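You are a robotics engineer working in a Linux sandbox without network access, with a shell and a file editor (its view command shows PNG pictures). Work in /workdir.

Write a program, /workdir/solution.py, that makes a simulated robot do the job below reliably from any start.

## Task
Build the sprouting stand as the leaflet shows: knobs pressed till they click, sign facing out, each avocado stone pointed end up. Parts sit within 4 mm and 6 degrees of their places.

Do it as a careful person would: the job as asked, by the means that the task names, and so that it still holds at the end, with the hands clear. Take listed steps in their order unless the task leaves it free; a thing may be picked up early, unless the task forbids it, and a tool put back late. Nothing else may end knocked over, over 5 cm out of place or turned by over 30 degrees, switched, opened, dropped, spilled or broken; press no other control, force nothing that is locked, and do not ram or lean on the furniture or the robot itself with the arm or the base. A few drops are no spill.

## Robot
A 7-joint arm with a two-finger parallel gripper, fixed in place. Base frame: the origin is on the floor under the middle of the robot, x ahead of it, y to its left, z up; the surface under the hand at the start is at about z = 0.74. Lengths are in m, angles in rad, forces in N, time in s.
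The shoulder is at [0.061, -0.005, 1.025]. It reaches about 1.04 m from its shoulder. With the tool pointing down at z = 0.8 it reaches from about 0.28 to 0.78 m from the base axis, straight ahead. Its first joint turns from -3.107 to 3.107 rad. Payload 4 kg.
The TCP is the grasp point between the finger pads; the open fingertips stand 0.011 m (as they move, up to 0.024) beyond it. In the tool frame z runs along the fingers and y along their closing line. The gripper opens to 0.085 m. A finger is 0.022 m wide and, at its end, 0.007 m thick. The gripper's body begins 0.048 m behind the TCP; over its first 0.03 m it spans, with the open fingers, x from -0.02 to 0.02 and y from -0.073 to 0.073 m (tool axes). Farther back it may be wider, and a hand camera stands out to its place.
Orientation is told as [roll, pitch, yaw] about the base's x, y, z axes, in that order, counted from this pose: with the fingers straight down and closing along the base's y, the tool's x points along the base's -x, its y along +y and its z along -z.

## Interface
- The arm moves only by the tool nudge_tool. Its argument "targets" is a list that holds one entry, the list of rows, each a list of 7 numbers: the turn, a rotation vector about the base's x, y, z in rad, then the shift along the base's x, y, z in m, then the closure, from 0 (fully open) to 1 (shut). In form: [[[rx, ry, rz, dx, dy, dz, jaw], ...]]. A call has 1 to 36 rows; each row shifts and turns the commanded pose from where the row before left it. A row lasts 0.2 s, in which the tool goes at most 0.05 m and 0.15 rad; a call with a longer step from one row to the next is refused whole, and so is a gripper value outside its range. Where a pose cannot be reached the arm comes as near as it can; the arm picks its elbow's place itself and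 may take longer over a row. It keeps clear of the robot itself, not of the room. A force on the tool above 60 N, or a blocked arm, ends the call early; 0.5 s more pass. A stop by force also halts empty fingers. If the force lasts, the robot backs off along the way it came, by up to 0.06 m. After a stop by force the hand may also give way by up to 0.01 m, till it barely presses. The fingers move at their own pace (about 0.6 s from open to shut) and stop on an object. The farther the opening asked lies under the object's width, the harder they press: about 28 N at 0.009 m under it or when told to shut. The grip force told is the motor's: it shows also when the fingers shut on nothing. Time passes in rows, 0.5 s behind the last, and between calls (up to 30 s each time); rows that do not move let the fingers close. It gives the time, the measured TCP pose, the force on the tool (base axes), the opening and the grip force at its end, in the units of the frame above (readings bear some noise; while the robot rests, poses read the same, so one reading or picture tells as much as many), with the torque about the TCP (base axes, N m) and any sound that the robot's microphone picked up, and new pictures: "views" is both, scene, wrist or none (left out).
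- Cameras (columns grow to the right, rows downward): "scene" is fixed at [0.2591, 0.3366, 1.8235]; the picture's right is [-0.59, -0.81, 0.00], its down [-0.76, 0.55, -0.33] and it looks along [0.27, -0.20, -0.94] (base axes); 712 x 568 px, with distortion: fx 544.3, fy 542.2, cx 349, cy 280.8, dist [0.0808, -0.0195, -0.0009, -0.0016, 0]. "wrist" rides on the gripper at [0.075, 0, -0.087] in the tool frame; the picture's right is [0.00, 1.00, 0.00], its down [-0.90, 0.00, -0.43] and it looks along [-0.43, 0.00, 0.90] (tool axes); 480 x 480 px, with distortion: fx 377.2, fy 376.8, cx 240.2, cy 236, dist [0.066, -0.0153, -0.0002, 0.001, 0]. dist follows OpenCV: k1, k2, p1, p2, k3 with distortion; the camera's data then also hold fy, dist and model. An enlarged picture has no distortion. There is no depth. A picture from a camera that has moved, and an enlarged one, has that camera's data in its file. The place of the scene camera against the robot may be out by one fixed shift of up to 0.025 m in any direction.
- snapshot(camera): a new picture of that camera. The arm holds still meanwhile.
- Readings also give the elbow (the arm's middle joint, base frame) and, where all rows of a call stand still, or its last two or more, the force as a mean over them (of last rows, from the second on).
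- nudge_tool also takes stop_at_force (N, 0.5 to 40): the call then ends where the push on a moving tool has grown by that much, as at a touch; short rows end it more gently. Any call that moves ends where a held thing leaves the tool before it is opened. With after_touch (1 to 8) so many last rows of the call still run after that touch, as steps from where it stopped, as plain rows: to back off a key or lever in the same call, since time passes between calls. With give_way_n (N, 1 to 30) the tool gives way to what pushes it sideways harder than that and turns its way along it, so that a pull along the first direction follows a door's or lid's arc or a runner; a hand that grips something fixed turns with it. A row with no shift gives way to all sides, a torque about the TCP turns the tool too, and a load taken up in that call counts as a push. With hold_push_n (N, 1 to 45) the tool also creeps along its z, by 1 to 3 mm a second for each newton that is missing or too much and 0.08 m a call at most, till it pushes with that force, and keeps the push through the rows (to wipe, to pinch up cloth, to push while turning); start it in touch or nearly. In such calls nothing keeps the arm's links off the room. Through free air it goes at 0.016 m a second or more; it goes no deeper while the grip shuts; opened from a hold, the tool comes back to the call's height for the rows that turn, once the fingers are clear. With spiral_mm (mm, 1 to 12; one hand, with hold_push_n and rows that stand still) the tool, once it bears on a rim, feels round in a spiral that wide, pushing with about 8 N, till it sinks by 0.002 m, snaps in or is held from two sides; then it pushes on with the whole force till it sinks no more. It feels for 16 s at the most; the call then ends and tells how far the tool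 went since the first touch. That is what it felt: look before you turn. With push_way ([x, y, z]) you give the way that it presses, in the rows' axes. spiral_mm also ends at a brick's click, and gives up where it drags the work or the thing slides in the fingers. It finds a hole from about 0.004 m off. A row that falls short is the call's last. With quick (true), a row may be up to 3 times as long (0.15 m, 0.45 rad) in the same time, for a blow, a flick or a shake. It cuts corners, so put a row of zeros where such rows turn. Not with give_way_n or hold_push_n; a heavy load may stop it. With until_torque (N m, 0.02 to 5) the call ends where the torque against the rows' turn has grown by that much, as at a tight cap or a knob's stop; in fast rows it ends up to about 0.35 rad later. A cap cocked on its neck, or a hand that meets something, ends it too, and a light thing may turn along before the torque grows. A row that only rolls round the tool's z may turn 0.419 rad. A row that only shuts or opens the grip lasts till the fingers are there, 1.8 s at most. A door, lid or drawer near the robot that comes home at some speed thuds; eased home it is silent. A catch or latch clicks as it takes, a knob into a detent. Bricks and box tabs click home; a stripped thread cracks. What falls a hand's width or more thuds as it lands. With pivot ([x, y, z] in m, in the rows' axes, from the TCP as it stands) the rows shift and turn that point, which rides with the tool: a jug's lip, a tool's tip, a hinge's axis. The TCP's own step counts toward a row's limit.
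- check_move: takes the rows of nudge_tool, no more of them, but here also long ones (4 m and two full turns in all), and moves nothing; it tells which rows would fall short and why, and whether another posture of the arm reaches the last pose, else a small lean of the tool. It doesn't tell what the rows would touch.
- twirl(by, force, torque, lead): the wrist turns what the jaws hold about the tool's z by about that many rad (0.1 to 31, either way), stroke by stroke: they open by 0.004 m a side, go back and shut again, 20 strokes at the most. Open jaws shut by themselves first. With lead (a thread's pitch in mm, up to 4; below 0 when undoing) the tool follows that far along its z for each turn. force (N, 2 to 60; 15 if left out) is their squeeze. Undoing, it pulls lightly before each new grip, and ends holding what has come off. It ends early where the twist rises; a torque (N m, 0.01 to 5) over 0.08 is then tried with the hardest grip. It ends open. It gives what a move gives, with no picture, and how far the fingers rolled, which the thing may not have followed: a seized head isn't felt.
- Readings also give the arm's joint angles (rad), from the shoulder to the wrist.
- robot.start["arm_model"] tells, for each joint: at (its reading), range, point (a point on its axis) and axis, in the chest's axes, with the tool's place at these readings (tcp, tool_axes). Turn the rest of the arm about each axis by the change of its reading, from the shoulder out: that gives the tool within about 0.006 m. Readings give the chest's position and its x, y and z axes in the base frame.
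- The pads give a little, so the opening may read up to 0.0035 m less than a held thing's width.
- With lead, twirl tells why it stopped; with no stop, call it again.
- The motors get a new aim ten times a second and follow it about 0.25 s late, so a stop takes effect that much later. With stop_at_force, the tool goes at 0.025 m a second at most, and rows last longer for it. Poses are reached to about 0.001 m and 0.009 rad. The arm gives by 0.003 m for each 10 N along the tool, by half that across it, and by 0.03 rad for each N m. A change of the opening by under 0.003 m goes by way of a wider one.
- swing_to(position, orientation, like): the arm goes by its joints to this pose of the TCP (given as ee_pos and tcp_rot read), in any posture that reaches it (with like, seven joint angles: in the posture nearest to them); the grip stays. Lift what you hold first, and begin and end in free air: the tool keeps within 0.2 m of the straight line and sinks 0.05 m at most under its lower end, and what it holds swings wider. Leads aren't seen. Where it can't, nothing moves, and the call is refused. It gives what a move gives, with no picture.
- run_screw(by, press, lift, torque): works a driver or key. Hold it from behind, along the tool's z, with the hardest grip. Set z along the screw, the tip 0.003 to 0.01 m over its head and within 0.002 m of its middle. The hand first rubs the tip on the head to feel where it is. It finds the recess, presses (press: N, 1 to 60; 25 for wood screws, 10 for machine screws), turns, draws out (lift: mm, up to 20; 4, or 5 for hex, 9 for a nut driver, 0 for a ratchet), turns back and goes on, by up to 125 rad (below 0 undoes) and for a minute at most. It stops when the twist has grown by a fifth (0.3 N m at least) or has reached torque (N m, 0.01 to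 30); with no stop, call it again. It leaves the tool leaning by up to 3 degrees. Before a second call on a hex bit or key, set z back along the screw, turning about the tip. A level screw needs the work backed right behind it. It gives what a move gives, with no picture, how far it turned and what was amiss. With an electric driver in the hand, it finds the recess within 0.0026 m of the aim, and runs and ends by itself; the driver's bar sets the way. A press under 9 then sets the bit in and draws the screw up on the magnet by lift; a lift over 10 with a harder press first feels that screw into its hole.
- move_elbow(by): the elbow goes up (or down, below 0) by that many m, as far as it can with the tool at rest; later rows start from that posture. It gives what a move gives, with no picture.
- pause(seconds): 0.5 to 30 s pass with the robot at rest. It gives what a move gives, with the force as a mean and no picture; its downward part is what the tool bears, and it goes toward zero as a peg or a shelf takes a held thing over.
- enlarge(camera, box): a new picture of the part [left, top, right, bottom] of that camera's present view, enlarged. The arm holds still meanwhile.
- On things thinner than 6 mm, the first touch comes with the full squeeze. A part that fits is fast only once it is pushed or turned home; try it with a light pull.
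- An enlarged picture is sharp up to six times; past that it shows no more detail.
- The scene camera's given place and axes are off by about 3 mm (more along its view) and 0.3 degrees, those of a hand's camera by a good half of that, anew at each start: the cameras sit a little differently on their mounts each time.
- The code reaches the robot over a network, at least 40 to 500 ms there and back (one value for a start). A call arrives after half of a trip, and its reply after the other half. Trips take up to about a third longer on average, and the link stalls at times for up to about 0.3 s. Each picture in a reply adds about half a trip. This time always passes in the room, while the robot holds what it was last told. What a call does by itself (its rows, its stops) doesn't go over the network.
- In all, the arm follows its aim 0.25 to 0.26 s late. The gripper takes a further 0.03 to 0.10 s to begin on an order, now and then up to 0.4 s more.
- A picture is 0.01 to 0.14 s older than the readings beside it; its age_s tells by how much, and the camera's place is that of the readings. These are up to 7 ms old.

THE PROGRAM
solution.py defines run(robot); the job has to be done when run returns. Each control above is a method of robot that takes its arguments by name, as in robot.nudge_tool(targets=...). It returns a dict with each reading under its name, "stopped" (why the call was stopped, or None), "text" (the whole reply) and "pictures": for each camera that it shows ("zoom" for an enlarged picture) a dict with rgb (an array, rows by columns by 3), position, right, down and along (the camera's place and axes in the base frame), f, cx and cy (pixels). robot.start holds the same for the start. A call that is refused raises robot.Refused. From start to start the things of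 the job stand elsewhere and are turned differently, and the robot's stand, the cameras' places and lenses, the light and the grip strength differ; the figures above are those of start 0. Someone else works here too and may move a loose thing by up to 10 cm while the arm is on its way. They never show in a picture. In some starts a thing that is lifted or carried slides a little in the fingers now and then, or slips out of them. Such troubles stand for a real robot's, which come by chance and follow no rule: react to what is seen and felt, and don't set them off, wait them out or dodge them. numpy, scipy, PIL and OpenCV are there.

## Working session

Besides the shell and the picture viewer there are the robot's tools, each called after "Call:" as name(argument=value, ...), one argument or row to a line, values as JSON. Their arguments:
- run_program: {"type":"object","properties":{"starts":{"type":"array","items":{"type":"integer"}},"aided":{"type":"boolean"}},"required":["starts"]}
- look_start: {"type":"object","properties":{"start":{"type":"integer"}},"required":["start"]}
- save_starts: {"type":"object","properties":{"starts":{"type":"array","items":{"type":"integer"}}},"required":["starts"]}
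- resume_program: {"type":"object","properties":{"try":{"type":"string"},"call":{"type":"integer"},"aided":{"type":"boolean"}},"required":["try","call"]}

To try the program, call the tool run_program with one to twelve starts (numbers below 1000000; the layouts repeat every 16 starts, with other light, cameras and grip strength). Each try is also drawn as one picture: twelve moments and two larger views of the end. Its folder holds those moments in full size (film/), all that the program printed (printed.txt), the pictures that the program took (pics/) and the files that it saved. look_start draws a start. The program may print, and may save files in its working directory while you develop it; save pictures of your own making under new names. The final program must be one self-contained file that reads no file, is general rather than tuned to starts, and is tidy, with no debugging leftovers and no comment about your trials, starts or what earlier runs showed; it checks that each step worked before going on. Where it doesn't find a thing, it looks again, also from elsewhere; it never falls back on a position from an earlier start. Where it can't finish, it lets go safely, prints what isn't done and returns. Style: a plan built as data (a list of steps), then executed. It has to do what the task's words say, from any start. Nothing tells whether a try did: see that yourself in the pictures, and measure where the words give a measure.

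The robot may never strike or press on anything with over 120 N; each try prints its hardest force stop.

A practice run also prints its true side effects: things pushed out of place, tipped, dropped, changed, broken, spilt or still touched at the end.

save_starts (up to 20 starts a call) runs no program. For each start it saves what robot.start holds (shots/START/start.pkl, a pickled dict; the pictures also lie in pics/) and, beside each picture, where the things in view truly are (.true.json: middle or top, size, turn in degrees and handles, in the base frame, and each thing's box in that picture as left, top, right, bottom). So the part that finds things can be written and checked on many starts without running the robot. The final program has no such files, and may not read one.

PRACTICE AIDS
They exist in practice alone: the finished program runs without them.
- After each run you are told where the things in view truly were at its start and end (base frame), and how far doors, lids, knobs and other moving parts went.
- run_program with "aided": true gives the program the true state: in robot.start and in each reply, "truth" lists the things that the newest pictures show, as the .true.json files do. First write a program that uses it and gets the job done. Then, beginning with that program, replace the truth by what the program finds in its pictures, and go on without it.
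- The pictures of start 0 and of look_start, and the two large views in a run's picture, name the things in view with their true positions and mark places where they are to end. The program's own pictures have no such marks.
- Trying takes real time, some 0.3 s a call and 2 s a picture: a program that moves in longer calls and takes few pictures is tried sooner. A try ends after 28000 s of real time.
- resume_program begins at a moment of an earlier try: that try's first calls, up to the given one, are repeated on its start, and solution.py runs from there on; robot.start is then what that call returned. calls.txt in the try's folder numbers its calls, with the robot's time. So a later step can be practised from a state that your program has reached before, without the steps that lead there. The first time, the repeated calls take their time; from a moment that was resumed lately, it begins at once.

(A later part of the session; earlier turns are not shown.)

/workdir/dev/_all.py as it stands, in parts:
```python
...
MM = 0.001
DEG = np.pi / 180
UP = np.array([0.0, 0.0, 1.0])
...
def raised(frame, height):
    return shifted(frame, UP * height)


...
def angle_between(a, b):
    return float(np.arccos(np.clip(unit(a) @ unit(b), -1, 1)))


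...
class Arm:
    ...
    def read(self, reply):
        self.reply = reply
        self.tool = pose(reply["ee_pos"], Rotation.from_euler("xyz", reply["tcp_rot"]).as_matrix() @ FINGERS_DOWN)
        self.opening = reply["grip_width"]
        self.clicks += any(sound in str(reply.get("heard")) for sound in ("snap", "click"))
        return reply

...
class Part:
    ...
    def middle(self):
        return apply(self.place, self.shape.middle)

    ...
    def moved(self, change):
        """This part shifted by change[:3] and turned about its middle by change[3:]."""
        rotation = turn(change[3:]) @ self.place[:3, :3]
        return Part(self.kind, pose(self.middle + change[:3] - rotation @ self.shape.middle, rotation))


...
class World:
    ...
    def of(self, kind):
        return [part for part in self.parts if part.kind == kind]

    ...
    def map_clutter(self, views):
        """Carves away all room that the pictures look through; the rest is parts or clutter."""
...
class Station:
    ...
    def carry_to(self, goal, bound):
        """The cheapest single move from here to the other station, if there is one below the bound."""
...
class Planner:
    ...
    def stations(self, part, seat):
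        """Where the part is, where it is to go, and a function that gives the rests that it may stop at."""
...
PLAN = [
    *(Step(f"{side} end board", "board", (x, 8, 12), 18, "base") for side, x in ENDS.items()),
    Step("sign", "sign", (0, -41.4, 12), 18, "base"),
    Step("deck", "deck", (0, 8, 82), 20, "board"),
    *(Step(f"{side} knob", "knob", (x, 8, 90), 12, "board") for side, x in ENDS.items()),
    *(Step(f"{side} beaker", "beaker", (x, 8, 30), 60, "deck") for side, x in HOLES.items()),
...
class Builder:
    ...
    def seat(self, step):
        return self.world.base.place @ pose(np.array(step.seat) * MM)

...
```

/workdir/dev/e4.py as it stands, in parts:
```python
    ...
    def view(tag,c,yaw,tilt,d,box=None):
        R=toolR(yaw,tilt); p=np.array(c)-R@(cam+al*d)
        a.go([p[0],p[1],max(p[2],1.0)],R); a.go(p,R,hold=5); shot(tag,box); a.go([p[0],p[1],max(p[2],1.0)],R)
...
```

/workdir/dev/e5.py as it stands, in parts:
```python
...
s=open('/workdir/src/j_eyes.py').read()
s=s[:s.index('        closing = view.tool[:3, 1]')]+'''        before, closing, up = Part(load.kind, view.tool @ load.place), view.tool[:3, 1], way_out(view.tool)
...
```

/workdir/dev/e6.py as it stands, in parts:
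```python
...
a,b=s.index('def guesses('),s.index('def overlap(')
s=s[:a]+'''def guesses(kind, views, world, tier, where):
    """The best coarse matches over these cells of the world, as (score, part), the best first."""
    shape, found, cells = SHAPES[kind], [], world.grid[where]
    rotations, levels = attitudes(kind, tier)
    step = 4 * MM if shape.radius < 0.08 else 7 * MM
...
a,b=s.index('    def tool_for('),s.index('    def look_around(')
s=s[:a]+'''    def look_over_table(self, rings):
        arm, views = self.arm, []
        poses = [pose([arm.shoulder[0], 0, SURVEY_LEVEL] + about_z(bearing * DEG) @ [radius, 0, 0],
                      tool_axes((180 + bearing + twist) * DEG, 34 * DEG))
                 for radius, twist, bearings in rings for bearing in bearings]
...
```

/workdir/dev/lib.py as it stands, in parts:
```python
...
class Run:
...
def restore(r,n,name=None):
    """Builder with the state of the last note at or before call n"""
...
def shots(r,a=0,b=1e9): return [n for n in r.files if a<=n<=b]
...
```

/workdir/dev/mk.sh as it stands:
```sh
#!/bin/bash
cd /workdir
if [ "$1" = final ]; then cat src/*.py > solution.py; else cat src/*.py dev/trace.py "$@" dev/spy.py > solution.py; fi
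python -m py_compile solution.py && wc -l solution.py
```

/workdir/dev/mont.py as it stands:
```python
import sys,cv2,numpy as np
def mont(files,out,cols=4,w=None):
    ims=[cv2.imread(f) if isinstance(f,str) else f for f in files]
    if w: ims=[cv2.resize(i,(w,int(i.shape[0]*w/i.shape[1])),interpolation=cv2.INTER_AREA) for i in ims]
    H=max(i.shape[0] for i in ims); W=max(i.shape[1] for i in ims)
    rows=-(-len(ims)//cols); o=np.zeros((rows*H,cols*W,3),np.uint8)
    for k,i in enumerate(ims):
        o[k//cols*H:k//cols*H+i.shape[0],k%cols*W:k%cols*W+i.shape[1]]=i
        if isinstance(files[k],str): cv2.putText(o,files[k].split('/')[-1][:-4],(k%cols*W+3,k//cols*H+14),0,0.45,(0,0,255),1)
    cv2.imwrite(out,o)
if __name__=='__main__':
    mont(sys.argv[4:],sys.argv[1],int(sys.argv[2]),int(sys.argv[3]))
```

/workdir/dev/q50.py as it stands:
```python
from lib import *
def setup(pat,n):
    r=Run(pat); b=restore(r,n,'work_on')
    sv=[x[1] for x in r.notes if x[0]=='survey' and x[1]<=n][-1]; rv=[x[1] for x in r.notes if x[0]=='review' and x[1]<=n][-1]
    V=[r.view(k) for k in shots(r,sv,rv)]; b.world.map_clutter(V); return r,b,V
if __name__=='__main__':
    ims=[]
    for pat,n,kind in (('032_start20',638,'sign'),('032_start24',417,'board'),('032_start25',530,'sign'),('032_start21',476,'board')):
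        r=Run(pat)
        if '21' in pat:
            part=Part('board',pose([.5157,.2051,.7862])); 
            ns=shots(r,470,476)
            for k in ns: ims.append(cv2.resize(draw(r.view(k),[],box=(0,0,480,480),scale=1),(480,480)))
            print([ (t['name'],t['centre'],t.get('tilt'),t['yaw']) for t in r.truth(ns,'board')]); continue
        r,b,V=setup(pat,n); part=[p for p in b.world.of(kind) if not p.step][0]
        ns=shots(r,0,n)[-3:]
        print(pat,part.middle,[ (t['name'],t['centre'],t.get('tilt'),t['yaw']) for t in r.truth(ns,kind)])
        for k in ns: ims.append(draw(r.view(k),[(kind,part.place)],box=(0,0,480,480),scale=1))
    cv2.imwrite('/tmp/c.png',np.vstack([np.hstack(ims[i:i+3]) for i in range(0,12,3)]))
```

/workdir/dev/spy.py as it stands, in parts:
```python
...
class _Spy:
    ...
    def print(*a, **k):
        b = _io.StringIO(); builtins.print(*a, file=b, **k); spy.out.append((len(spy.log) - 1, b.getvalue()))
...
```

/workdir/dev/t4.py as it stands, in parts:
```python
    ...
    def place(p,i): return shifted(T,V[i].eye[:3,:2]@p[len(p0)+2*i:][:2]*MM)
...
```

Call:
run_program(
  starts=[512,513,514,515,516,517,518,519,520,521,522,523],
)

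```text
start 512: the program ran to its end; ended at 626 s after 353 calls; force stops 0; side effects: none; picture: runs/042_start512/film.png
truly, at the start (base frame, m): slotted oak base middle [0.396, 0.079, 0.755], turned -1.0 degrees; end board middle [0.606, 0.478, 0.79], turned 0.0 degrees; end board middle [0.656, 0.478, 0.79], turned 0.0 degrees; chalk sign middle [0.554, 0.478, 0.774], turned -90.0 degrees; holed deck middle [0.611, 0.192, 0.751], turned -86.0 degrees; clear beaker middle [0.475, -0.039, 0.786], turned -83.0 degrees; sprouting collar middle [0.554, -0.099, 0.75], turned -90.0 degrees; avocado stone middle [0.5, 0.378, 0.767], turned -92.0 degrees; clear beaker middle [0.571, -0.029, 0.786], turned -94.0 degrees; sprouting collar middle [0.651, -0.145, 0.75], turned -63.0 degrees; avocado stone middle [0.566, 0.376, 0.767], turned -92.0 degrees; clear beaker middle [0.7, -0.039, 0.786], turned 88.0 degrees; sprouting collar middle [0.78, -0.144, 0.75], turned 32.0 degrees; avocado stone middle [0.715, 0.371, 0.763], turned -7.0 degrees; wooden knob middle [0.338, -0.044, 0.75], turned -61.0 degrees; wooden knob middle [0.478, 0.268, 0.75], turned -72.0 degrees
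truly, at the end (base frame, m): slotted oak base middle [0.396, 0.079, 0.755], turned -1.0 degrees; end board middle [0.276, 0.09, 0.797], turned 179.0 degrees; end board middle [0.516, 0.085, 0.797], turned 179.0 degrees; chalk sign middle [0.396, 0.039, 0.781], turned -1.0 degrees; holed deck middle [0.395, 0.087, 0.826], turned -1.0 degrees; clear beaker middle [0.468, 0.085, 0.816], turned -10.0 degrees; sprouting collar middle [0.324, 0.088, 0.864], turned -16.0 degrees; avocado stone middle [0.395, 0.086, 0.881], turned -94.0 degrees; clear beaker middle [0.395, 0.087, 0.816], turned -65.0 degrees; sprouting collar middle [0.395, 0.086, 0.864], turned -64.0 degrees; avocado stone middle [0.324, 0.088, 0.881], turned -33.0 degrees; clear beaker middle [0.323, 0.089, 0.816], turned 162.0 degrees; sprouting collar middle [0.469, 0.085, 0.864], turned 30.0 degrees; avocado stone middle [0.469, 0.085, 0.881], turned -69.0 degrees; wooden knob middle [0.516, 0.085, 0.841], turned 42.0 degrees; wooden knob middle [0.276, 0.09, 0.841], turned 32.0 degrees
The stand is built.

start 513: the program ran to its end; ended at 819 s after 424 calls; force stops 0; side effects: none; picture: runs/042_start513/film.png
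truly, at the start (base frame, m): slotted oak base middle [0.467, 0.156, 0.755], turned -167.0 degrees; end board middle [0.608, 0.428, 0.79], turned -2.0 degrees; end board middle [0.658, 0.426, 0.79], turned -2.0 degrees; chalk sign middle [0.556, 0.429, 0.774], turned -92.0 degrees; holed deck middle [0.735, 0.128, 0.758], turned -89.0 degrees; clear beaker middle [0.384, -0.034, 0.786], turned 111.0 degrees; sprouting collar middle [0.592, -0.139, 0.75], turned -88.0 degrees; avocado stone middle [0.47, 0.306, 0.763], turned -53.0 degrees; clear beaker middle [0.599, -0.031, 0.786], turned -57.0 degrees; sprouting collar middle [0.741, -0.199, 0.75], turned -167.0 degrees; avocado stone middle [0.629, 0.321, 0.767], turned -86.0 degrees; clear beaker middle [0.702, -0.084, 0.786], turned 14.0 degrees; sprouting collar middle [0.884, -0.178, 0.75], turned -32.0 degrees; avocado stone middle [0.747, 0.392, 0.763], turned -84.0 degrees; wooden knob middle [0.508, -0.017, 0.75], turned 116.0 degrees; wooden knob middle [0.451, 0.013, 0.75], turned -98.0 degrees
truly, at the end (base frame, m): slotted oak base middle [0.467, 0.156, 0.755], turned -167.0 degrees; end board middle [0.585, 0.175, 0.797], turned 13.0 degrees; end board middle [0.352, 0.12, 0.797], turned -167.0 degrees; chalk sign middle [0.458, 0.195, 0.781], turned -167.0 degrees; holed deck middle [0.468, 0.147, 0.826], turned 13.0 degrees; clear beaker middle [0.398, 0.131, 0.816], turned -146.0 degrees; sprouting collar middle [0.469, 0.148, 0.864], turned 45.0 degrees; avocado stone middle [0.469, 0.148, 0.881], turned 35.0 degrees; clear beaker middle [0.468, 0.148, 0.816], turned 46.0 degrees; sprouting collar middle [0.539, 0.163, 0.864], turned -78.0 degrees; avocado stone middle [0.539, 0.163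, 0.881], turned -73.0 degrees; clear beaker middle [0.538, 0.163, 0.816], turned 117.0 degrees; sprouting collar middle [0.399, 0.13, 0.864], turned -64.0 degrees; avocado stone middle [0.399, 0.13, 0.881], turned -41.0 degrees; wooden knob middle [0.352, 0.12, 0.841], turned 134.0 degrees; wooden knob middle [0.585, 0.175, 0.841], turned 34.0 degrees
The stand is built.

start 514: the program ran to its end; ended at 970 s after 469 calls; force stops 0; side effects: none; picture: runs/042_start514/film.png
truly, at the start (base frame, m): slotted oak base middle [0.553, 0.292, 0.755], turned -92.0 degrees; end board middle [0.459, 0.61, 0.79], turned -33.0 degrees; end board middle [0.501, 0.583, 0.79], turned -33.0 degrees; chalk sign middle [0.415, 0.639, 0.774], turned -123.0 degrees; holed deck middle [0.677, 0.287, 0.758], turned -95.0 degrees; clear beaker middle [0.329, 0.155, 0.786], turned 172.0 degrees; sprouting collar middle [0.404, 0.273, 0.75], turned -6.0 degrees; avocado stone middle [0.394, 0.46, 0.763], turned 6.0 degrees; clear beaker middle [0.708, 0.082, 0.786], turned -72.0 degrees; sprouting collar middle [0.604, 0.066, 0.75], turned -13.0 degrees; avocado stone middle [0.57, 0.48, 0.767], turned -90.0 degrees; clear beaker middle [0.437, 0.068, 0.786], turned 130.0 degrees; sprouting collar middle [0.598, -0.029, 0.75], turned 75.0 degrees; avocado stone middle [0.699, 0.597, 0.763], turned -2.0 degrees; wooden knob middle [0.42, 0.394, 0.75], turned -136.0 degrees; wooden knob middle [0.513, 0.07, 0.75], turned -174.0 degrees
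truly, at the end (base frame, m): slotted oak base middle [0.553, 0.292, 0.755], turned -92.0 degrees; end board middle [0.566, 0.411, 0.797], turned -92.0 degrees; end board middle [0.557, 0.171, 0.797], turned -92.0 degrees; chalk sign middle [0.512, 0.292, 0.781], turned -92.0 degrees; holed deck middle [0.562, 0.291, 0.826], turned -92.0 degrees; clear beaker middle [0.565, 0.363, 0.816], turned 20.0 degrees; sprouting collar middle [0.561, 0.219, 0.864], turned 157.0 degrees; avocado stone middle [0.561, 0.29, 0.881], turned 34.0 degrees; clear beaker middle [0.56, 0.219, 0.816], turned -103.0 degrees; sprouting collar middle [0.562, 0.29, 0.864], turned -180.0 degrees; avocado stone middle [0.565, 0.363, 0.881], turned 118.0 degrees; clear beaker middle [0.561, 0.291, 0.816], turned -126.0 degrees; sprouting collar middle [0.565, 0.363, 0.864], turned -152.0 degrees; avocado stone middle [0.561, 0.219, 0.881], turned -94.0 degrees; wooden knob middle [0.566, 0.411, 0.841], turned -78.0 degrees; wooden knob middle [0.557, 0.171, 0.841], turned -116.0 degrees
right knob: the fingers did not get hold of the knob
The stand is built.

start 515: the program ran to its end; ended at 2117 s after 918 calls; force stops 0; side effects: none; picture: runs/042_start515/film.png
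truly, at the start (base frame, m): slotted oak base middle [0.49, 0.185, 0.755], turned -135.0 degrees; end board middle [0.561, 0.52, 0.79], turned 1.0 degrees; end board middle [0.611, 0.521, 0.79], turned 1.0 degrees; chalk sign middle [0.509, 0.519, 0.774], turned -89.0 degrees; holed deck middle [0.701, 0.109, 0.758], turned -96.0 degrees; clear beaker middle [0.62, -0.098, 0.786], turned 153.0 degrees; sprouting collar middle [0.539, -0.064, 0.75], turned 157.0 degrees; avocado stone middle [0.33, 0.368, 0.763], turned 8.0 degrees; clear beaker middle [0.808, -0.187, 0.786], turned -37.0 degrees; sprouting collar middle [0.337, -0.023, 0.75], turned -2.0 degrees; avocado stone middle [0.639, 0.403, 0.767], turned -77.0 degrees; clear beaker middle [0.768, -0.069, 0.786], turned 87.0 degrees; sprouting collar middle [0.685, -0.172, 0.75], turned -88.0 degrees; avocado stone middle [0.693, 0.542, 0.763], turned -44.0 degrees; wooden knob middle [0.3, 0.095, 0.75], turned 98.0 degrees; wooden knob middle [0.431, -0.003, 0.75], turned 55.0 degrees
truly, at the end (base frame, m): slotted oak base middle [0.489, 0.185, 0.755], turned -135.0 degrees; end board middle [0.579, 0.264, 0.797], turned 45.0 degrees; end board middle [0.41, 0.094, 0.797], turned -135.0 degrees; chalk sign middle [0.459, 0.214, 0.781], turned -135.0 degrees; holed deck middle [0.495, 0.179, 0.826], turned 45.0 degrees; clear beaker middle [0.496, 0.18, 0.816], turned 3.0 degrees; sprouting collar middle [0.546, 0.23, 0.864], turned -37.0 degrees; avocado stone middle [0.33, 0.368, 0.763], turned 8.0 degrees; clear beaker middle [0.444, 0.127, 0.816], turned 83.0 degrees; sprouting collar middle [0.444, 0.128, 0.864], turned 44.0 degrees; avocado stone middle [0.639, 0.403, 0.767], turned -77.0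 degrees; clear beaker middle [0.546, 0.229, 0.816], turned -148.0 degrees; sprouting collar middle [0.496, 0.18, 0.864], turned 48.0 degrees; avocado stone middle [0.693, 0.542, 0.763], turned -44.0 degrees; wooden knob middle [0.41, 0.094, 0.841], turned 144.0 degrees; wooden knob middle [0.579, 0.264, 0.841], turned 160.0 degrees
middle stone: found no way to take hold of it
middle stone: found no way to take hold of it
middle stone: found no way to take hold of it
middle stone: found no way to take hold of it
middle stone: found no way to take hold of it
middle stone: found no way to take hold of it
middle stone: found no way to take hold of it
middle stone: found no way to take hold of it
middle stone: found no way to take hold of it
middle stone: found no way to take hold of it
middle stone: found no way to take hold of it
middle stone: found no way to take hold of it
Giving up: too many attempts
Not done: middle stone, left stone, right stone

start 516: the program ran to its end; ended at 874 s after 464 calls; force stops 0; side effects: none; picture: runs/042_start516/film.png
truly, at the start (base frame, m): slotted oak base middle [0.415, 0.165, 0.755], turned -60.0 degrees; end board middle [0.558, 0.523, 0.79], turned 14.0 degrees; end board middle [0.607, 0.535, 0.79], turned 14.0 degrees; chalk sign middle [0.508, 0.51, 0.774], turned -76.0 degrees; holed deck middle [0.685, 0.175, 0.758], turned -90.0 degrees; clear beaker middle [0.533, -0.096, 0.786], turned 142.0 degrees; sprouting collar middle [0.9, -0.074, 0.75], turned 103.0 degrees; avocado stone middle [0.467, 0.38, 0.767], turned -93.0 degrees; clear beaker middle [0.619, -0.016, 0.786], turned -55.0 degrees; sprouting collar middle [0.715, -0.044, 0.75], turned 94.0 degrees; avocado stone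 middle [0.533, 0.376, 0.767], turned -93.0 degrees; sprouting collar middle [0.578, 0.117, 0.75], turned 93.0 degrees; avocado stone middle [0.669, 0.387, 0.763], turned 46.0 degrees; wooden knob middle [0.535, -0.017, 0.75], turned 5.0 degrees; thumb nut middle [0.52, -0.17, 0.748], turned -90.0 degrees; freezer stick middle [0.57, -0.241, 0.796], turned -90.0 degrees
truly, at the end (base frame, m): slotted oak base middle [0.415, 0.165, 0.755], turned -60.0 degrees; end board middle [0.362, 0.273, 0.797], turned 120.0 degrees; end board middle [0.482, 0.065, 0.797], turned -60.0 degrees; chalk sign middle [0.379, 0.145, 0.781], turned -60.0 degrees; holed deck middle [0.422, 0.169, 0.826], turned 120.0 degrees; clear beaker middle [0.422, 0.169, 0.816], turned -69.0 degrees; sprouting collar middle [0.458, 0.107, 0.864], turned 43.0 degrees; avocado stone middle [0.421, 0.169, 0.881], turned 26.0 degrees; clear beaker middle [0.386, 0.232, 0.816], turned 35.0 degrees; sprouting collar middle [0.386, 0.231, 0.864], turned -141.0 degrees; avocado stone middle [0.386, 0.231, 0.881], turned -93.0 degrees; clear beaker middle [0.458, 0.106, 0.816], turned -33.0 degrees; sprouting collar middle [0.421, 0.169, 0.864], turned -57.0 degrees; avocado stone middle [0.457, 0.107, 0.881], turned 90.0 degrees; wooden knob middle [0.482, 0.065, 0.841], turned -90.0 degrees; wooden knob middle [0.362, 0.273, 0.841], turned 80.0 degrees
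middle collar: the fingers did not get hold of the collar
The stand is built.

start 517: the program ran to its end; ended at 692 s after 385 calls; force stops 0; side effects: none; picture: runs/042_start517/film.png
truly, at the start (base frame, m): slotted oak base middle [0.469, 0.234, 0.755], turned -165.0 degrees; end board middle [0.566, 0.537, 0.79], turned -21.0 degrees; end board middle [0.612, 0.518, 0.79], turned -21.0 degrees; chalk sign middle [0.518, 0.556, 0.774], turned -111.0 degrees; holed deck middle [0.694, 0.192, 0.758], turned -92.0 degrees; clear beaker middle [0.548, 0.008, 0.786], turned 66.0 degrees; sprouting collar middle [0.536, -0.081, 0.75], turned -11.0 degrees; avocado stone middle [0.482, 0.412, 0.767], turned -89.0 degrees; clear beaker middle [0.379, 0.062, 0.786], turned -3.0 degrees; sprouting collar middle [0.645, -0.03, 0.75], turned -24.0 degrees; avocado stone middle [0.548, 0.413, 0.767], turned -89.0 degrees; clear beaker middle [0.495, 0.077, 0.786], turned 95.0 degrees; sprouting collar middle [0.724, -0.148, 0.75], turned 114.0 degrees; avocado stone middle [0.708, 0.45, 0.763], turned -171.0 degrees; wooden knob middle [0.46, 0.005, 0.75], turned 89.0 degrees; wooden knob middle [0.381, -0.113, 0.75], turned -178.0 degrees
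truly, at the end (base frame, m): slotted oak base middle [0.469, 0.234, 0.755], turned -165.0 degrees; end board middle [0.587, 0.257, 0.797], turned -165.0 degrees; end board middle [0.355, 0.195, 0.797], turned 15.0 degrees; chalk sign middle [0.458, 0.273, 0.781], turned -165.0 degrees; holed deck middle [0.471, 0.226, 0.826], turned 15.0 degrees; clear beaker middle [0.472, 0.226, 0.816], turned -85.0 degrees; sprouting collar middle [0.401, 0.207, 0.864], turned 123.0 degrees; avocado stone middle [0.54, 0.245, 0.881], turned -14.0 degrees; clear beaker middle [0.4, 0.208, 0.816], turned 72.0 degrees; sprouting collar middle [0.54, 0.245, 0.864], turned 95.0 degrees; avocado stone middle [0.473, 0.226, 0.881], turned -59.0 degrees; clear beaker middle [0.54, 0.244, 0.816], turned 170.0 degrees; sprouting collar middle [0.473, 0.226, 0.864], turned -112.0 degrees; avocado stone middle [0.401, 0.207, 0.881], turned -111.0 degrees; wooden knob middle [0.587, 0.257, 0.841], turned 179.0 degrees; wooden knob middle [0.355, 0.195, 0.841], turned 120.0 degrees
The stand is built.

start 518: the program ran to its end; ended at 789 s after 428 calls; force stops 0; side effects: none; picture: runs/042_start518/film.png
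truly, at the start (base frame, m): slotted oak base middle [0.392, 0.225, 0.755], turned -171.0 degrees; end board middle [0.445, 0.52, 0.79], turned 25.0 degrees; end board middle [0.49, 0.541, 0.79], turned 25.0 degrees; chalk sign middle [0.398, 0.498, 0.774], turned -65.0 degrees; holed deck middle [0.685, 0.156, 0.758], turned -87.0 degrees; clear beaker middle [0.761, -0.199, 0.786], turned -164.0 degrees; sprouting collar middle [0.516, -0.097, 0.75], turned -163.0 degrees; avocado stone middle [0.489, 0.393, 0.767], turned -88.0 degrees; clear beaker middle [0.68, -0.172, 0.786], turned -171.0 degrees; sprouting collar middle [0.388, 0.096, 0.75], turned -104.0 degrees; avocado stone middle [0.555, 0.395, 0.767], turned -88.0 degrees; clear beaker middle [0.67, -0.07, 0.786], turned -101.0 degrees; sprouting collar middle [0.748, -0.109, 0.75], turned 0.0 degrees; avocado stone middle [0.706, 0.392, 0.763], turned -13.0 degrees; wooden knob middle [0.605, -0.002, 0.75], turned 179.0 degrees; wooden knob middle [0.569, 0.254, 0.75], turned -7.0 degrees
truly, at the end (base frame, m): slotted oak base middle [0.392, 0.225, 0.755], turned -171.0 degrees; chalk sign middle [0.386, 0.265, 0.781], turned -171.0 degrees; holed deck middle [0.393, 0.216, 0.826], turned 8.0 degrees; clear beaker middle [0.322, 0.206, 0.816], turned -140.0 degrees; sprouting collar middle [0.392, 0.217, 0.864], turned -35.0 degrees; avocado stone middle [0.392, 0.217, 0.881], turned 115.0 degrees; clear beaker middle [0.392, 0.217, 0.816], turned 76.0 degrees; sprouting collar middle [0.323, 0.205, 0.864], turned -110.0 degrees; avocado stone middle [0.463, 0.225, 0.881], turned -95.0 degrees; clear beaker middle [0.463, 0.226, 0.816], turned 163.0 degrees; sprouting collar middle [0.463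, 0.225, 0.864], turned 129.0 degrees; avocado stone middle [0.323, 0.205, 0.881], turned 101.0 degrees; wooden knob middle [0.512, 0.234, 0.841], turned 52.0 degrees; wooden knob middle [0.274, 0.199, 0.841], turned 136.0 degrees; stone rack middle [0.555, 0.395, 0.746], turned -88.0 degrees; slotted parts rest middle [0.443, 0.519, 0.748], turned -65.0 degrees
The stand is built.

start 519: the program ran to its end; ended at 851 s after 468 calls; force stops 0; side effects: none; picture: runs/042_start519/film.png
truly, at the start (base frame, m): slotted oak base middle [0.522, 0.295, 0.755], turned -91.0 degrees; end board middle [0.461, 0.606, 0.79], turned -2.0 degrees; end board middle [0.511, 0.605, 0.79], turned -2.0 degrees; chalk sign middle [0.409, 0.608, 0.774], turned -92.0 degrees; holed deck middle [0.709, 0.355, 0.757], turned -92.0 degrees; clear beaker middle [0.366, 0.349, 0.786], turned 163.0 degrees; sprouting collar middle [0.591, -0.033, 0.75], turned -89.0 degrees; avocado stone middle [0.418, 0.479, 0.767], turned -88.0 degrees; clear beaker middle [0.706, 0.05, 0.786], turned -98.0 degrees; sprouting collar middle [0.58, 0.076, 0.75], turned -40.0 degrees; avocado stone middle [0.484, 0.482, 0.767], turned -88.0 degrees; clear beaker middle [0.843, -0.02, 0.786], turned 35.0 degrees; sprouting collar middle [0.462, 0.069, 0.75], turned 4.0 degrees; avocado stone middle [0.656, 0.623, 0.763], turned -50.0 degrees; wooden knob middle [0.42, 0.149, 0.75], turned -6.0 degrees; wooden knob middle [0.376, 0.087, 0.75], turned -93.0 degrees
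truly, at the end (base frame, m): slotted oak base middle [0.522, 0.295, 0.755], turned -91.0 degrees; end board middle [0.533, 0.414, 0.797], turned 89.0 degrees; end board middle [0.528, 0.175, 0.797], turned 89.0 degrees; chalk sign middle [0.481, 0.295, 0.781], turned -91.0 degrees; holed deck middle [0.531, 0.294, 0.826], turned 89.0 degrees; clear beaker middle [0.533, 0.366, 0.816], turned -4.0 degrees; sprouting collar middle [0.534, 0.367, 0.864], turned 15.0 degrees; avocado stone middle [0.53, 0.293, 0.881], turned 61.0 degrees; clear beaker middle [0.531, 0.293, 0.816], turned -9.0 degrees; sprouting collar middle [0.53, 0.293, 0.864], turned 94.0 degrees; avocado stone middle [0.534, 0.367, 0.881], turned -89.0 degrees; clear beaker middle [0.529, 0.222, 0.816], turned 22.0 degrees; sprouting collar middle [0.529, 0.222, 0.864], turned 93.0 degrees; avocado stone middle [0.529, 0.222, 0.881], turned -123.0 degrees; wooden knob middle [0.533, 0.414, 0.841], turned 173.0 degrees; wooden knob middle [0.528, 0.175, 0.841], turned 39.0 degrees
right beaker: the part left the fingers
The stand is built.

start 520: the program ran to its end; ended at 885 s after 476 calls; force stops 0; side effects: none; picture: runs/042_start520/film.png
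truly, at the start (base frame, m): slotted oak base middle [0.56, 0.287, 0.755], turned -91.0 degrees; end board middle [0.472, 0.62, 0.79], turned 13.0 degrees; end board middle [0.521, 0.631, 0.79], turned 13.0 degrees; chalk sign middle [0.421, 0.608, 0.774], turned -77.0 degrees; holed deck middle [0.714, 0.239, 0.752], turned -98.0 degrees; clear beaker middle [0.533, 0.053, 0.786], turned -179.0 degrees; sprouting collar middle [0.461, 0.0, 0.75], turned 108.0 degrees; avocado stone middle [0.484, 0.486, 0.767], turned -94.0 degrees; clear beaker middle [0.632, 0.024, 0.786], turned 115.0 degrees; sprouting collar middle [0.658, -0.062, 0.75], turned 28.0 degrees; avocado stone middle [0.55, 0.481, 0.767], turned -94.0 degrees; clear beaker middle [0.459, 0.109, 0.786], turned 0.0 degrees; sprouting collar middle [0.76, -0.079, 0.75], turned 32.0 degrees; avocado stone middle [0.632, 0.59, 0.763], turned -49.0 degrees; wooden knob middle [0.447, 0.281, 0.75], turned -70.0 degrees; wooden knob middle [0.47, 0.164, 0.75], turned -163.0 degrees
truly, at the end (base frame, m): slotted oak base middle [0.56, 0.287, 0.755], turned -91.0 degrees; end board middle [0.57, 0.407, 0.797], turned 89.0 degrees; end board middle [0.566, 0.167, 0.797], turned 89.0 degrees; chalk sign middle [0.519, 0.287, 0.781], turned -91.0 degrees; holed deck middle [0.568, 0.287, 0.826], turned 89.0 degrees; clear beaker middle [0.569, 0.359, 0.816], turned -29.0 degrees; sprouting collar middle [0.568, 0.215, 0.864], turned -118.0 degrees; avocado stone middle [0.568, 0.287, 0.881], turned 25.0 degrees; clear beaker middle [0.568, 0.286, 0.816], turned -111.0 degrees; sprouting collar middle [0.568, 0.287, 0.864], turned 86.0 degrees; avocado stone middle [0.568, 0.359, 0.881], turned 101.0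 degrees; clear beaker middle [0.567, 0.215, 0.816], turned 135.0 degrees; sprouting collar middle [0.568, 0.359, 0.864], turned 136.0 degrees; avocado stone middle [0.568, 0.215, 0.881], turned 11.0 degrees; wooden knob middle [0.57, 0.407, 0.841], turned 19.0 degrees; wooden knob middle [0.566, 0.167, 0.841], turned -178.0 degrees
deck: the fingers did not get hold of the deck
The stand is built.

start 521: the program ran to its end; ended at 773 s after 424 calls; force stops 0; side effects: none; picture: runs/042_start521/film.png
truly, at the start (base frame, m): slotted oak base middle [0.435, 0.129, 0.755], turned -8.0 degrees; end board middle [0.6, 0.487, 0.79], turned 5.0 degrees; end board middle [0.65, 0.492, 0.79], turned 5.0 degrees; chalk sign middle [0.549, 0.482, 0.774], turned -85.0 degrees; holed deck middle [0.706, 0.176, 0.757], turned -84.0 degrees; clear beaker middle [0.318, -0.081, 0.786], turned 179.0 degrees; sprouting collar middle [0.682, -0.079, 0.75], turned 12.0 degrees; avocado stone middle [0.331, 0.362, 0.763], turned 60.0 degrees; clear beaker middle [0.673, -0.166, 0.786], turned 57.0 degrees; sprouting collar middle [0.477, -0.029, 0.75], turned -115.0 degrees; avocado stone middle [0.541, 0.311, 0.767], turned -121.0 degrees; clear beaker middle [0.377, -0.009, 0.786], turned -168.0 degrees; sprouting collar middle [0.875, -0.115, 0.75], turned 115.0 degrees; avocado stone middle [0.725, 0.451, 0.763], turned -82.0 degrees; wooden knob middle [0.607, -0.073, 0.75], turned -37.0 degrees; wooden knob middle [0.375, -0.065, 0.75], turned 0.0 degrees
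truly, at the end (base frame, m): slotted oak base middle [0.435, 0.129, 0.755], turned -8.0 degrees; end board middle [0.317, 0.154, 0.797], turned 172.0 degrees; end board middle [0.555, 0.119, 0.797], turned 172.0 degrees; chalk sign middle [0.429, 0.088, 0.781], turned -9.0 degrees; holed deck middle [0.436, 0.136, 0.826], turned -8.0 degrees; clear beaker middle [0.508, 0.125, 0.816], turned -130.0 degrees; sprouting collar middle [0.438, 0.136, 0.864], turned 64.0 degrees; avocado stone middle [0.438, 0.136, 0.881], turned 83.0 degrees; clear beaker middle [0.437, 0.136, 0.816], turned -146.0 degrees; sprouting collar middle [0.364, 0.148, 0.864], turned -48.0 degrees; avocado stone middle [0.364, 0.148, 0.881], turned -9.0 degrees; clear beaker middle [0.364, 0.148, 0.816], turned -27.0 degrees; sprouting collar middle [0.509, 0.126, 0.864], turned 47.0 degrees; avocado stone middle [0.509, 0.126, 0.881], turned -135.0 degrees; wooden knob middle [0.317, 0.154, 0.841], turned 134.0 degrees; wooden knob middle [0.555, 0.119, 0.841], turned 172.0 degrees
The stand is built.

start 522: the program ran to its end; ended at 915 s after 450 calls; force stops 0; side effects: none; picture: runs/042_start522/film.png
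truly, at the start (base frame, m): slotted oak base middle [0.541, 0.239, 0.755], turned -90.0 degrees; end board middle [0.469, 0.579, 0.79], turned -3.0 degrees; end board middle [0.519, 0.576, 0.79], turned -3.0 degrees; chalk sign middle [0.417, 0.582, 0.774], turned -93.0 degrees; holed deck middle [0.674, 0.236, 0.758], turned 90.0 degrees; clear beaker middle [0.723, 0.037, 0.786], turned 55.0 degrees; sprouting collar middle [0.835, -0.052, 0.75], turned 112.0 degrees; avocado stone middle [0.388, 0.42, 0.763], turned 159.0 degrees; clear beaker middle [0.591, -0.096, 0.786], turned -32.0 degrees; sprouting collar middle [0.404, 0.171, 0.75], turned -71.0 degrees; avocado stone middle [0.57, 0.43, 0.767], turned -90.0 degrees; clear beaker middle [0.569, 0.0, 0.786], turned -31.0 degrees; sprouting collar middle [0.701, -0.075, 0.75], turned 72.0 degrees; avocado stone middle [0.723, 0.491, 0.763], turned 160.0 degrees; wooden knob middle [0.445, 0.311, 0.75], turned 87.0 degrees; wooden knob middle [0.398, -0.013, 0.75], turned -127.0 degrees
truly, at the end (base frame, m): slotted oak base middle [0.541, 0.239, 0.755], turned -90.0 degrees; end board middle [0.549, 0.359, 0.797], turned 90.0 degrees; end board middle [0.55, 0.12, 0.797], turned 90.0 degrees; chalk sign middle [0.501, 0.239, 0.781], turned -90.0 degrees; holed deck middle [0.55, 0.239, 0.826], turned -90.0 degrees; clear beaker middle [0.551, 0.168, 0.816], turned 115.0 degrees; sprouting collar middle [0.552, 0.168, 0.864], turned -22.0 degrees; avocado stone middle [0.55, 0.24, 0.881], turned -6.0 degrees; clear beaker middle [0.55, 0.239, 0.816], turned 148.0 degrees; sprouting collar middle [0.55, 0.312, 0.864], turned -11.0 degrees; avocado stone middle [0.55, 0.312, 0.881], turned 107.0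 degrees; clear beaker middle [0.55, 0.311, 0.816], turned -166.0 degrees; sprouting collar middle [0.55, 0.24, 0.864], turned -76.0 degrees; avocado stone middle [0.551, 0.168, 0.881], turned -113.0 degrees; wooden knob middle [0.549, 0.359, 0.841], turned -92.0 degrees; wooden knob middle [0.55, 0.12, 0.841], turned 174.0 degrees
The stand is built.

start 523: the program ran to its end; ended at 704 s after 398 calls; force stops 0; side effects: none; picture: runs/042_start523/film.png
truly, at the start (base frame, m): slotted oak base middle [0.429, 0.197, 0.755], turned -16.0 degrees; end board middle [0.47, 0.581, 0.79], turned 23.0 degrees; end board middle [0.516, 0.601, 0.79], turned 23.0 degrees; chalk sign middle [0.422, 0.56, 0.774], turned -67.0 degrees; holed deck middle [0.68, 0.241, 0.758], turned -85.0 degrees; clear beaker middle [0.874, -0.087, 0.786], turned 74.0 degrees; sprouting collar middle [0.481, -0.042, 0.75], turned -98.0 degrees; avocado stone middle [0.341, 0.389, 0.763], turned 57.0 degrees; clear beaker middle [0.635, 0.036, 0.786], turned -81.0 degrees; sprouting collar middle [0.606, -0.101, 0.75], turned -58.0 degrees; avocado stone middle [0.6, 0.421, 0.767], turned -92.0 degrees; clear beaker middle [0.57, 0.04, 0.786], turned 87.0 degrees; sprouting collar middle [0.716, -0.04, 0.75], turned -57.0 degrees; avocado stone middle [0.698, 0.548, 0.763], turned -47.0 degrees; wooden knob middle [0.404, 0.009, 0.75], turned -174.0 degrees; wooden knob middle [0.452, 0.043, 0.75], turned 156.0 degrees
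truly, at the end (base frame, m): slotted oak base middle [0.429, 0.197, 0.755], turned -16.0 degrees; end board middle [0.315, 0.237, 0.797], turned -16.0 degrees; end board middle [0.546, 0.172, 0.797], turned -16.0 degrees; chalk sign middle [0.418, 0.157, 0.781], turned -16.0 degrees; holed deck middle [0.43, 0.205, 0.826], turned 164.0 degrees; clear beaker middle [0.499, 0.184, 0.816], turned 59.0 degrees; sprouting collar middle [0.499, 0.184, 0.864], turned -24.0 degrees; avocado stone middle [0.43, 0.205, 0.881], turned 86.0 degrees; clear beaker middle [0.36, 0.225, 0.816], turned 9.0 degrees; sprouting collar middle [0.361, 0.225, 0.864], turned -164.0 degrees; avocado stone middle [0.361, 0.224, 0.881], turned -138.0 degrees; clear beaker middle [0.429, 0.205, 0.816], turned 116.0 degrees; sprouting collar middle [0.43, 0.205, 0.864], turned -12.0 degrees; avocado stone middle [0.499, 0.184, 0.881], turned -122.0 degrees; wooden knob middle [0.546, 0.172, 0.841], turned 170.0 degrees; wooden knob middle [0.315, 0.237, 0.841], turned 110.0 degrees
The stand is built.
```

```bash
cd /workdir; echo 'MOST_ATTEMPTS=3' > dev/few.py; dev/mk.sh dev/few.py
```

```text
2119 solution.py
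```

Call:
run_program(
  starts=[515],
  aided=true,
)

```text
start 515: the program ran to its end; ended at 840 s after 487 calls; force stops 0; side effects: none; picture: runs/043_start515/film.png
truly, at the start (base frame, m): slotted oak base middle [0.49, 0.185, 0.755], turned -135.0 degrees; end board middle [0.561, 0.52, 0.79], turned 1.0 degrees; end board middle [0.611, 0.521, 0.79], turned 1.0 degrees; chalk sign middle [0.509, 0.519, 0.774], turned -89.0 degrees; holed deck middle [0.701, 0.109, 0.758], turned -96.0 degrees; clear beaker middle [0.62, -0.098, 0.786], turned 153.0 degrees; sprouting collar middle [0.539, -0.064, 0.75], turned 157.0 degrees; avocado stone middle [0.33, 0.368, 0.763], turned 8.0 degrees; clear beaker middle [0.808, -0.187, 0.786], turned -37.0 degrees; sprouting collar middle [0.337, -0.023, 0.75], turned -2.0 degrees; avocado stone middle [0.639, 0.403, 0.767], turned -77.0 degrees; clear beaker middle [0.768, -0.069, 0.786], turned 87.0 degrees; sprouting collar middle [0.685, -0.172, 0.75], turned -88.0 degrees; avocado stone middle [0.693, 0.542, 0.763], turned -44.0 degrees; wooden knob middle [0.3, 0.095, 0.75], turned 98.0 degrees; wooden knob middle [0.431, -0.003, 0.75], turned 55.0 degrees
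truly, at the end (base frame, m): slotted oak base middle [0.49, 0.186, 0.755], turned -135.0 degrees; end board middle [0.579, 0.266, 0.797], turned 45.0 degrees; end board middle [0.411, 0.094, 0.797], turned -134.0 degrees; chalk sign middle [0.461, 0.214, 0.781], turned -134.0 degrees; holed deck middle [0.495, 0.18, 0.826], turned 45.0 degrees; clear beaker middle [0.495, 0.18, 0.816], turned -116.0 degrees; sprouting collar middle [0.546, 0.232, 0.864], turned -37.0 degrees; avocado stone middle [0.495, 0.18, 0.881], turned 53.0 degrees; clear beaker middle [0.444, 0.129, 0.816], turned 83.0 degrees; sprouting collar middle [0.445, 0.129, 0.864], turned 44.0 degrees; avocado stone middle [0.546, 0.231, 0.881], turned -19.0 degrees; clear beaker middle [0.545, 0.231, 0.816], turned 118.0 degrees; sprouting collar middle [0.495, 0.18, 0.864], turned 48.0 degrees; avocado stone middle [0.445, 0.129, 0.881], turned -149.0 degrees; wooden knob middle [0.411, 0.094, 0.841], turned 24.0 degrees; wooden knob middle [0.579, 0.266, 0.841], turned 55.0 degrees
The stand is built. 218 MB
```

```bash
cd /workdir; dev/mk.sh final; d=$(ls -d runs/04*_start515 | tail -1); echo $d; grep -vE "^\[[0-9]+\]    s(upport|earch)" $d/out.txt | grep -E "collar|stone|Giving" | cut -c1-170 | tail -50
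```

```text
2026 solution.py
runs/043_start515
[280] insert left collar [-72.   8. 114.]
[284]   load collar(544.8,231.3,892.9 y-134.8 t0.2) shift [-0.2  0.1 -1.2] turn [-0. -0.  0.] support 0.62
[284]   relocate base(489.3,185.3,755.1 y-134.5 t0.0) [v284] [collar(544.8,231.3,892.9 y-134.8 t0.2)] -> True base(489.6,185.5,755.1 y-134.6 t0.0) 0.2s
[284]   aim_at left collar [545.8 231.2 854.1] v284 -> [546.4 231.8 854.1]  0.0s
[293]   inspect collar(547.0,231.9,864.1 y-134.8 t0.2) left collar -> None collar(546.2,232.1,865.1 y-134.8 t0.1) 0.1s
[293] work_on right collar
[293] pick_up Move(0.4 collar(336.4,-22.6,750.1 y0.0 t0.0) w54 lean-10)
[296]   relocate collar(336.4,-22.6,750.1 y0.0 t0.0) [v296] [] -> True collar(336.7,-23.0,750.1 y0.0 t0.0) 0.1s
[301] insert right collar [ 72.   8. 114.]
[303]   load collar(445.1,129.2,894.4 y-134.5 t0.3) shift [ 0.4  0.1 -0.8] turn [-0.  -0.1 -0. ] support 0.65
[303]   relocate base(489.6,185.5,755.1 y-134.6 t0.0) [v303] [collar(445.1,129.2,894.4 y-134.5 t0.3)] -> True base(489.5,185.4,755.1 y-134.3 t0.0) 0.2s
[303]   aim_at right collar [445.  128.3 854.1] v303 -> [443.8 129.4 854.1]  0.0s
[308]   inspect collar(444.2,129.5,864.1 y-134.1 t0.1) right collar -> None collar(444.4,129.9,864.9 y-134.1 t0.1) 0.1s
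[308] work_on middle stone
[308] pick_up Move(1.5 stone(330.4,368.8,764.8 y0.0 t0.0) w38 lean0)
[312]   relocate stone(330.4,368.8,764.8 y0.0 t0.0) [v312] [] -> True stone(330.1,368.1,764.0 y-0.0 t0.0) 0.0s
[318] insert middle stone [  0.   8. 118.]
[320]   load stone(495.4,180.4,916.3 y165.6 t0.3) shift [ 0.2 -0.2 -0.6] turn [ 0.  0. -0.] support 0.59
[320]   relocate base(489.5,185.4,755.1 y-134.3 t0.0) [v320] [stone(495.4,180.4,916.3 y165.6 t0.3)] -> True base(489.2,184.7,755.1 y-134.6 t0.0) 0.3s
[320]   aim_at middle stone [494.9 179.1 858.1] v320 -> [495.7 180.3 858.1]  0.0s
[334]   inspect stone(495.6,179.8,881.1 y165.6 t0.3) middle stone -> None stone(495.3,180.2,881.5 y165.6 t0.6) 0.4s
[334] work_on left stone
[334] pick_up Move(1.9 stone(638.7,402.6,768.3 y0.0 t0.0) w38 lean0)
[338]   relocate stone(638.7,402.6,768.3 y0.0 t0.0) [v338] [] -> True stone(639.1,402.6,768.3 y0.0 t0.0) 0.0s
[346] left stone: the part left the fingers
[375] examine stone(638.7,403.0,768.5 y0.0 t0.0) False
[383] work_on left stone
[383] pick_up Move(2.1 stone(638.6,402.9,767.3 y-0.0 t0.0) w38 lean0)
[385]   relocate stone(638.6,402.9,767.3 y-0.0 t0.0) [v385] [] -> True stone(638.7,403.0,767.5 y-0.0 t0.0) 0.0s
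[394] insert left stone [-72.   8. 118.]
[397]   load stone(545.3,230.1,915.3 y165.0 t0.3) shift [-0.1  0.2 -0.4] turn [0. 0. 0.] support 0.62
[397]   relocate base(489.3,184.9,755.1 y-134.5 t0.0) [v397] [stone(545.3,230.1,915.3 y165.0 t0.3)] -> True base(489.4,184.8,755.1 y-134.4 t0.0) 0.3s
[397]   aim_at left stone [545.5 230.6 858.1] v397 -> [546.4 231.4 858.1]  0.0s
[415]   inspect stone(546.0,231.3,881.1 y165.4 t0.1) left stone -> None stone(546.0,231.5,881.7 y165.4 t0.4) 0.3s
[415] work_on right stone
[415] pick_up Move(2.8 stone(693.5,542.3,764.1 y-0.0 t0.0) w38 lean26)
[419]   relocate stone(693.5,542.3,764.1 y-0.0 t0.0) [v419] [] -> True stone(692.6,541.8,760.9 y0.0 t0.0) 0.0s
[424] insert right stone [ 72.   8. 118.]
[429]   load stone(444.8,128.1,917.5 y-89.3 t0.1) shift [ 2.   0.2 -2.7] turn [-0.  0.  0.] support 0.65
[429]   relocate base(489.4,184.8,755.1 y-134.4 t0.0) [v429] [stone(444.8,128.1,917.5 y-89.3 t0.1)] -> True base(489.0,184.7,755.1 y-134.5 t0.0) 0.3s
[429]   aim_at right stone [444.3 127.7 858.1] v429 -> [443.8 129.4 858.1]  0.0s
[445]   inspect stone(444.4,130.4,881.1 y-89.3 t0.1) right stone -> None stone(443.5,129.2,881.5 y-89.2 t5.1) 0.3s
[445] work_on right stone
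[445] pick_up Move(2.1 stone(443.5,129.2,881.5 y-89.2 t5.1) w38 lean-5)
[449]   relocate stone(443.5,129.2,881.5 y-89.2 t5.1) [v449] [] -> True stone(444.0,128.7,881.2 y-89.5 t5.1) 0.0s
[455] insert right stone [ 72.   8. 118.]
[459]   load stone(443.9,127.4,915.8 y90.4 t0.2) shift [ 0.3  0.  -1. ] turn [-0.  0. -0.] support 0.61
[459]   relocate base(489.0,184.7,755.1 y-134.5 t0.0) [v459] [stone(443.9,127.4,915.8 y90.4 t0.2)] -> True base(488.9,184.3,755.1 y-134.4 t0.0) 0.3s
[459]   aim_at right stone [444.2 127.3 858.1] v459 -> [444.  128.7 858.1]  0.0s
[476]   inspect stone(444.5,129.6,881.1 y90.4 t0.2) right stone -> None stone(444.7,129.6,881.6 y90.4 t0.7) 0.4s
```

```bash
cd /workdir/dev; export OMP_NUM_THREADS=1 OPENBLAS_NUM_THREADS=1; cat > r12.py <<'E'
from q50 import *
r=Run('043_start515'); b=restore(r,308,'work_on'); w=b.world
w.map_clutter([r.view(k) for k in shots(r,0,45)])
step=[s for s in PLAN if s.name=='middle stone'][0]; seat=b.seat(step)
col=[p for p in w.of('collar') if p.step.name=='middle collar'][0]; P=col.place.copy()
print('collar dz',(P[2,3]-b.seat(col.step)[2,3])*1e3, 'table',w.table)
stone=min(w.of('stone'),key=lambda p:p.middle[0])
N=b.seat(col.step)
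for dz in np.r_[np.arange(-1,2.01,.2),2.5,3,3.5,4,4.5]:
    col.place=raised(N,dz*MM); t=time.time()
    start,goal,rests=b.planner.stations(stone,seat); m=start.carry_to(goal,24)
    print('%.1f level-top %.2f'%(dz,(goal.level-col.top)*1e3),'%.1f'%m.cost, m.part and round(angle_between(m.hold[:3,2],-UP)/DEG),'%.1fs'%(time.time()-t),flush=True)
E
timeout 200 python r12.py; cat ../runs/042_start515/calls.txt | sed -n '1,4p;300,330p' | cut -c1-160; ls ../runs/042_start515/pics | wc -l
```

```text
collar dz 0.8504140616979461 table 0.7401230342643771
-1.0 level-top 0.20 1.1 0 0.4s
-0.8 level-top -0.00 1.1 0 0.4s
-0.6 level-top -0.20 1.1 0 0.4s
-0.4 level-top 0.10 1.2 0 0.4s
-0.2 level-top -0.10 1.2 0 0.4s
-0.0 level-top 0.20 1.3 0 0.4s
0.2 level-top -0.00 1.3 0 0.4s
0.4 level-top -0.20 1.4 0 0.4s
0.6 level-top 0.10 1.5 0 0.4s
0.8 level-top -0.10 1.5 0 0.4s
1.0 level-top 0.20 1.6 0 0.5s
1.2 level-top -0.00 1.6 0 0.4s
1.4 level-top -0.20 1.7 0 0.4s
1.6 level-top 0.10 1.8 0 0.5s
1.8 level-top -0.10 1.8 0 0.4s
2.0 level-top 0.20 1.9 0 0.5s
2.5 level-top 0.20 2.0 0 0.5s
3.0 level-top 0.20 2.2 0 0.5s
3.5 level-top 0.20 2.3 0 0.5s
4.0 level-top 0.20 2.4 0 0.5s
4.5 level-top 0.20 2.5 0 0.3s
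1 7.0 s swing_to
2 8.2 s nudge_tool
3 8.3 s snapshot
4 10.4 s nudge_tool
300 533.3 s nudge_tool
301 534.5 s nudge_tool
302 535.7 s nudge_tool
303 536.9 s nudge_tool
304 538.9 s nudge_tool
305 540.1 s nudge_tool
306 541.8 s nudge_tool
307 541.9 s snapshot
308 545.0 s nudge_tool
309 546.5 s nudge_tool
310 546.5 s snapshot
311 547.7 s nudge_tool
312 549.0 s nudge_tool
313 551.0 s nudge_tool
314 552.2 s nudge_tool
315 553.4 s nudge_tool
316 554.6 s nudge_tool
317 557.6 s nudge_tool
318 557.7 s snapshot
319 560.0 s nudge_tool
320 561.3 s nudge_tool
321 562.5 s nudge_tool
322 564.5 s nudge_tool
323 565.7 s nudge_tool
324 567.3 s nudge_tool
325 567.4 s snapshot
326 598.7 s nudge_tool
327 599.9 s nudge_tool
328 603.6 s nudge_tool
329 604.5 s swing_to
330 605.7 s nudge_tool
558
```

```bash
cd /workdir/dev; export OMP_NUM_THREADS=1 OPENBLAS_NUM_THREADS=1; cat > r13.py <<'E'
from q50 import *
r=Run('043_start515'); b=restore(r,308,'work_on'); w=b.world
w.map_clutter([r.view(k) for k in shots(r,0,45)])
step=[s for s in PLAN if s.name=='middle stone'][0]; seat=b.seat(step)
col=[p for p in w.of('collar') if p.step.name=='middle collar'][0]; P=col.place.copy()
stone=min(w.of('stone'),key=lambda p:p.middle[0])
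N=b.seat(col.step); rng=np.random.default_rng(0)
for d in (0,1,1.5,2,2.5,3,3.2,3.5,4,4.8):
    out=[]
    for k in range(7):
        a=rng.uniform(0,7); tl=rng.normal(size=2)*(0.3 if k<5 else 2)*DEG
        col.place=Part('collar',N).moved(np.r_[d*MM*np.cos(a),d*MM*np.sin(a),rng.uniform(0,1.3)*MM,tl,0]).place
        start,goal,rests=b.planner.stations(stone,seat); m=start.carry_to(goal,24)
        out.append('%.1f:%.1f'%((goal.level-col.top)*1e3,m.cost))
    print(d,*out,flush=True)
E
timeout 200 python r13.py; cat > r14.py <<'E'
from lib import *
import json
d='/workdir/runs/042_start515/pics/'
fs=sorted(glob.glob(d+'*_wrist.png'),key=lambda f:int(f.split('/')[-1].split('_')[0])); print([f.split('/')[-1][:3] for f in fs][55:85]); print(open(fs[60][:-4]+'.json').read())
E
python r14.py
```

```text
0 0.1:1.3 -0.4:1.6 -0.2:1.3 -0.2:1.3 0.1:1.5 -1.5:1.7 -0.8:1.7
1 -0.5:1.4 -0.3:1.4 -0.4:1.4 -0.5:1.4 -0.3:1.6 -1.4:1.5 -1.3:1.5
1.5 -0.1:1.3 -0.3:1.6 -0.2:1.7 -0.3:1.7 -0.4:1.7 -1.3:1.5 -0.9:1.7
2 -0.4:1.6 -0.7:1.6 -0.2:1.7 -0.3:1.4 -0.1:1.5 -1.6:1.7 -0.7:1.3
2.5 0.0:1.3 -0.0:1.5 -0.2:1.4 -0.3:1.6 -0.4:1.4 -2.0:1.8 -3.5:1.7
3 -0.4:1.3 -0.6:1.3 -0.3:1.4 0.0:1.6 -0.6:1.4 -1.2:1.4 -0.3:1.4
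3.2 -0.9:1.6 -0.6:1.6 -0.8:1.3 -0.5:1.4 -0.7:1.3 -3.7:24.0 -1.6:1.8
3.5 -0.8:1.5 -1.5:1.8 -1.2:1.3 -1.6:2.1 -1.6:2.1 -1.9:1.6 -3.1:1.6
4 -2.4:24.0 -2.5:24.0 -2.6:24.0 -2.3:24.0 -2.3:24.0 -2.5:24.0 -2.3:1.7
4.8 -4.0:24.0 -3.6:24.0 -4.0:24.0 -3.6:24.0 -4.1:24.0 -6.7:24.0 -3.3:24.0
['351', '359', '367', '374', '376', '378', '380', '383', '385', '387', '389', '391', '393', '396', '399', '401', '404', '407', '410', '414', '416', '420', '424', '432', '434', '436', '438', '441', '443', '445']
{"position": [0.4043, 0.1222, 1.1908], "right": [0.3372, -0.9415, 0.0003], "down": [-0.9323, -0.3339, -0.1389], "along": [0.1309, 0.0466, -0.9903], "f": 377.2, "cx": 240.2, "cy": 236.0, "fy": 376.8, "dist": [0.066, -0.0153, -0.0002, 0.001, 0], "model": "radial", "age_s": 0.031}
```

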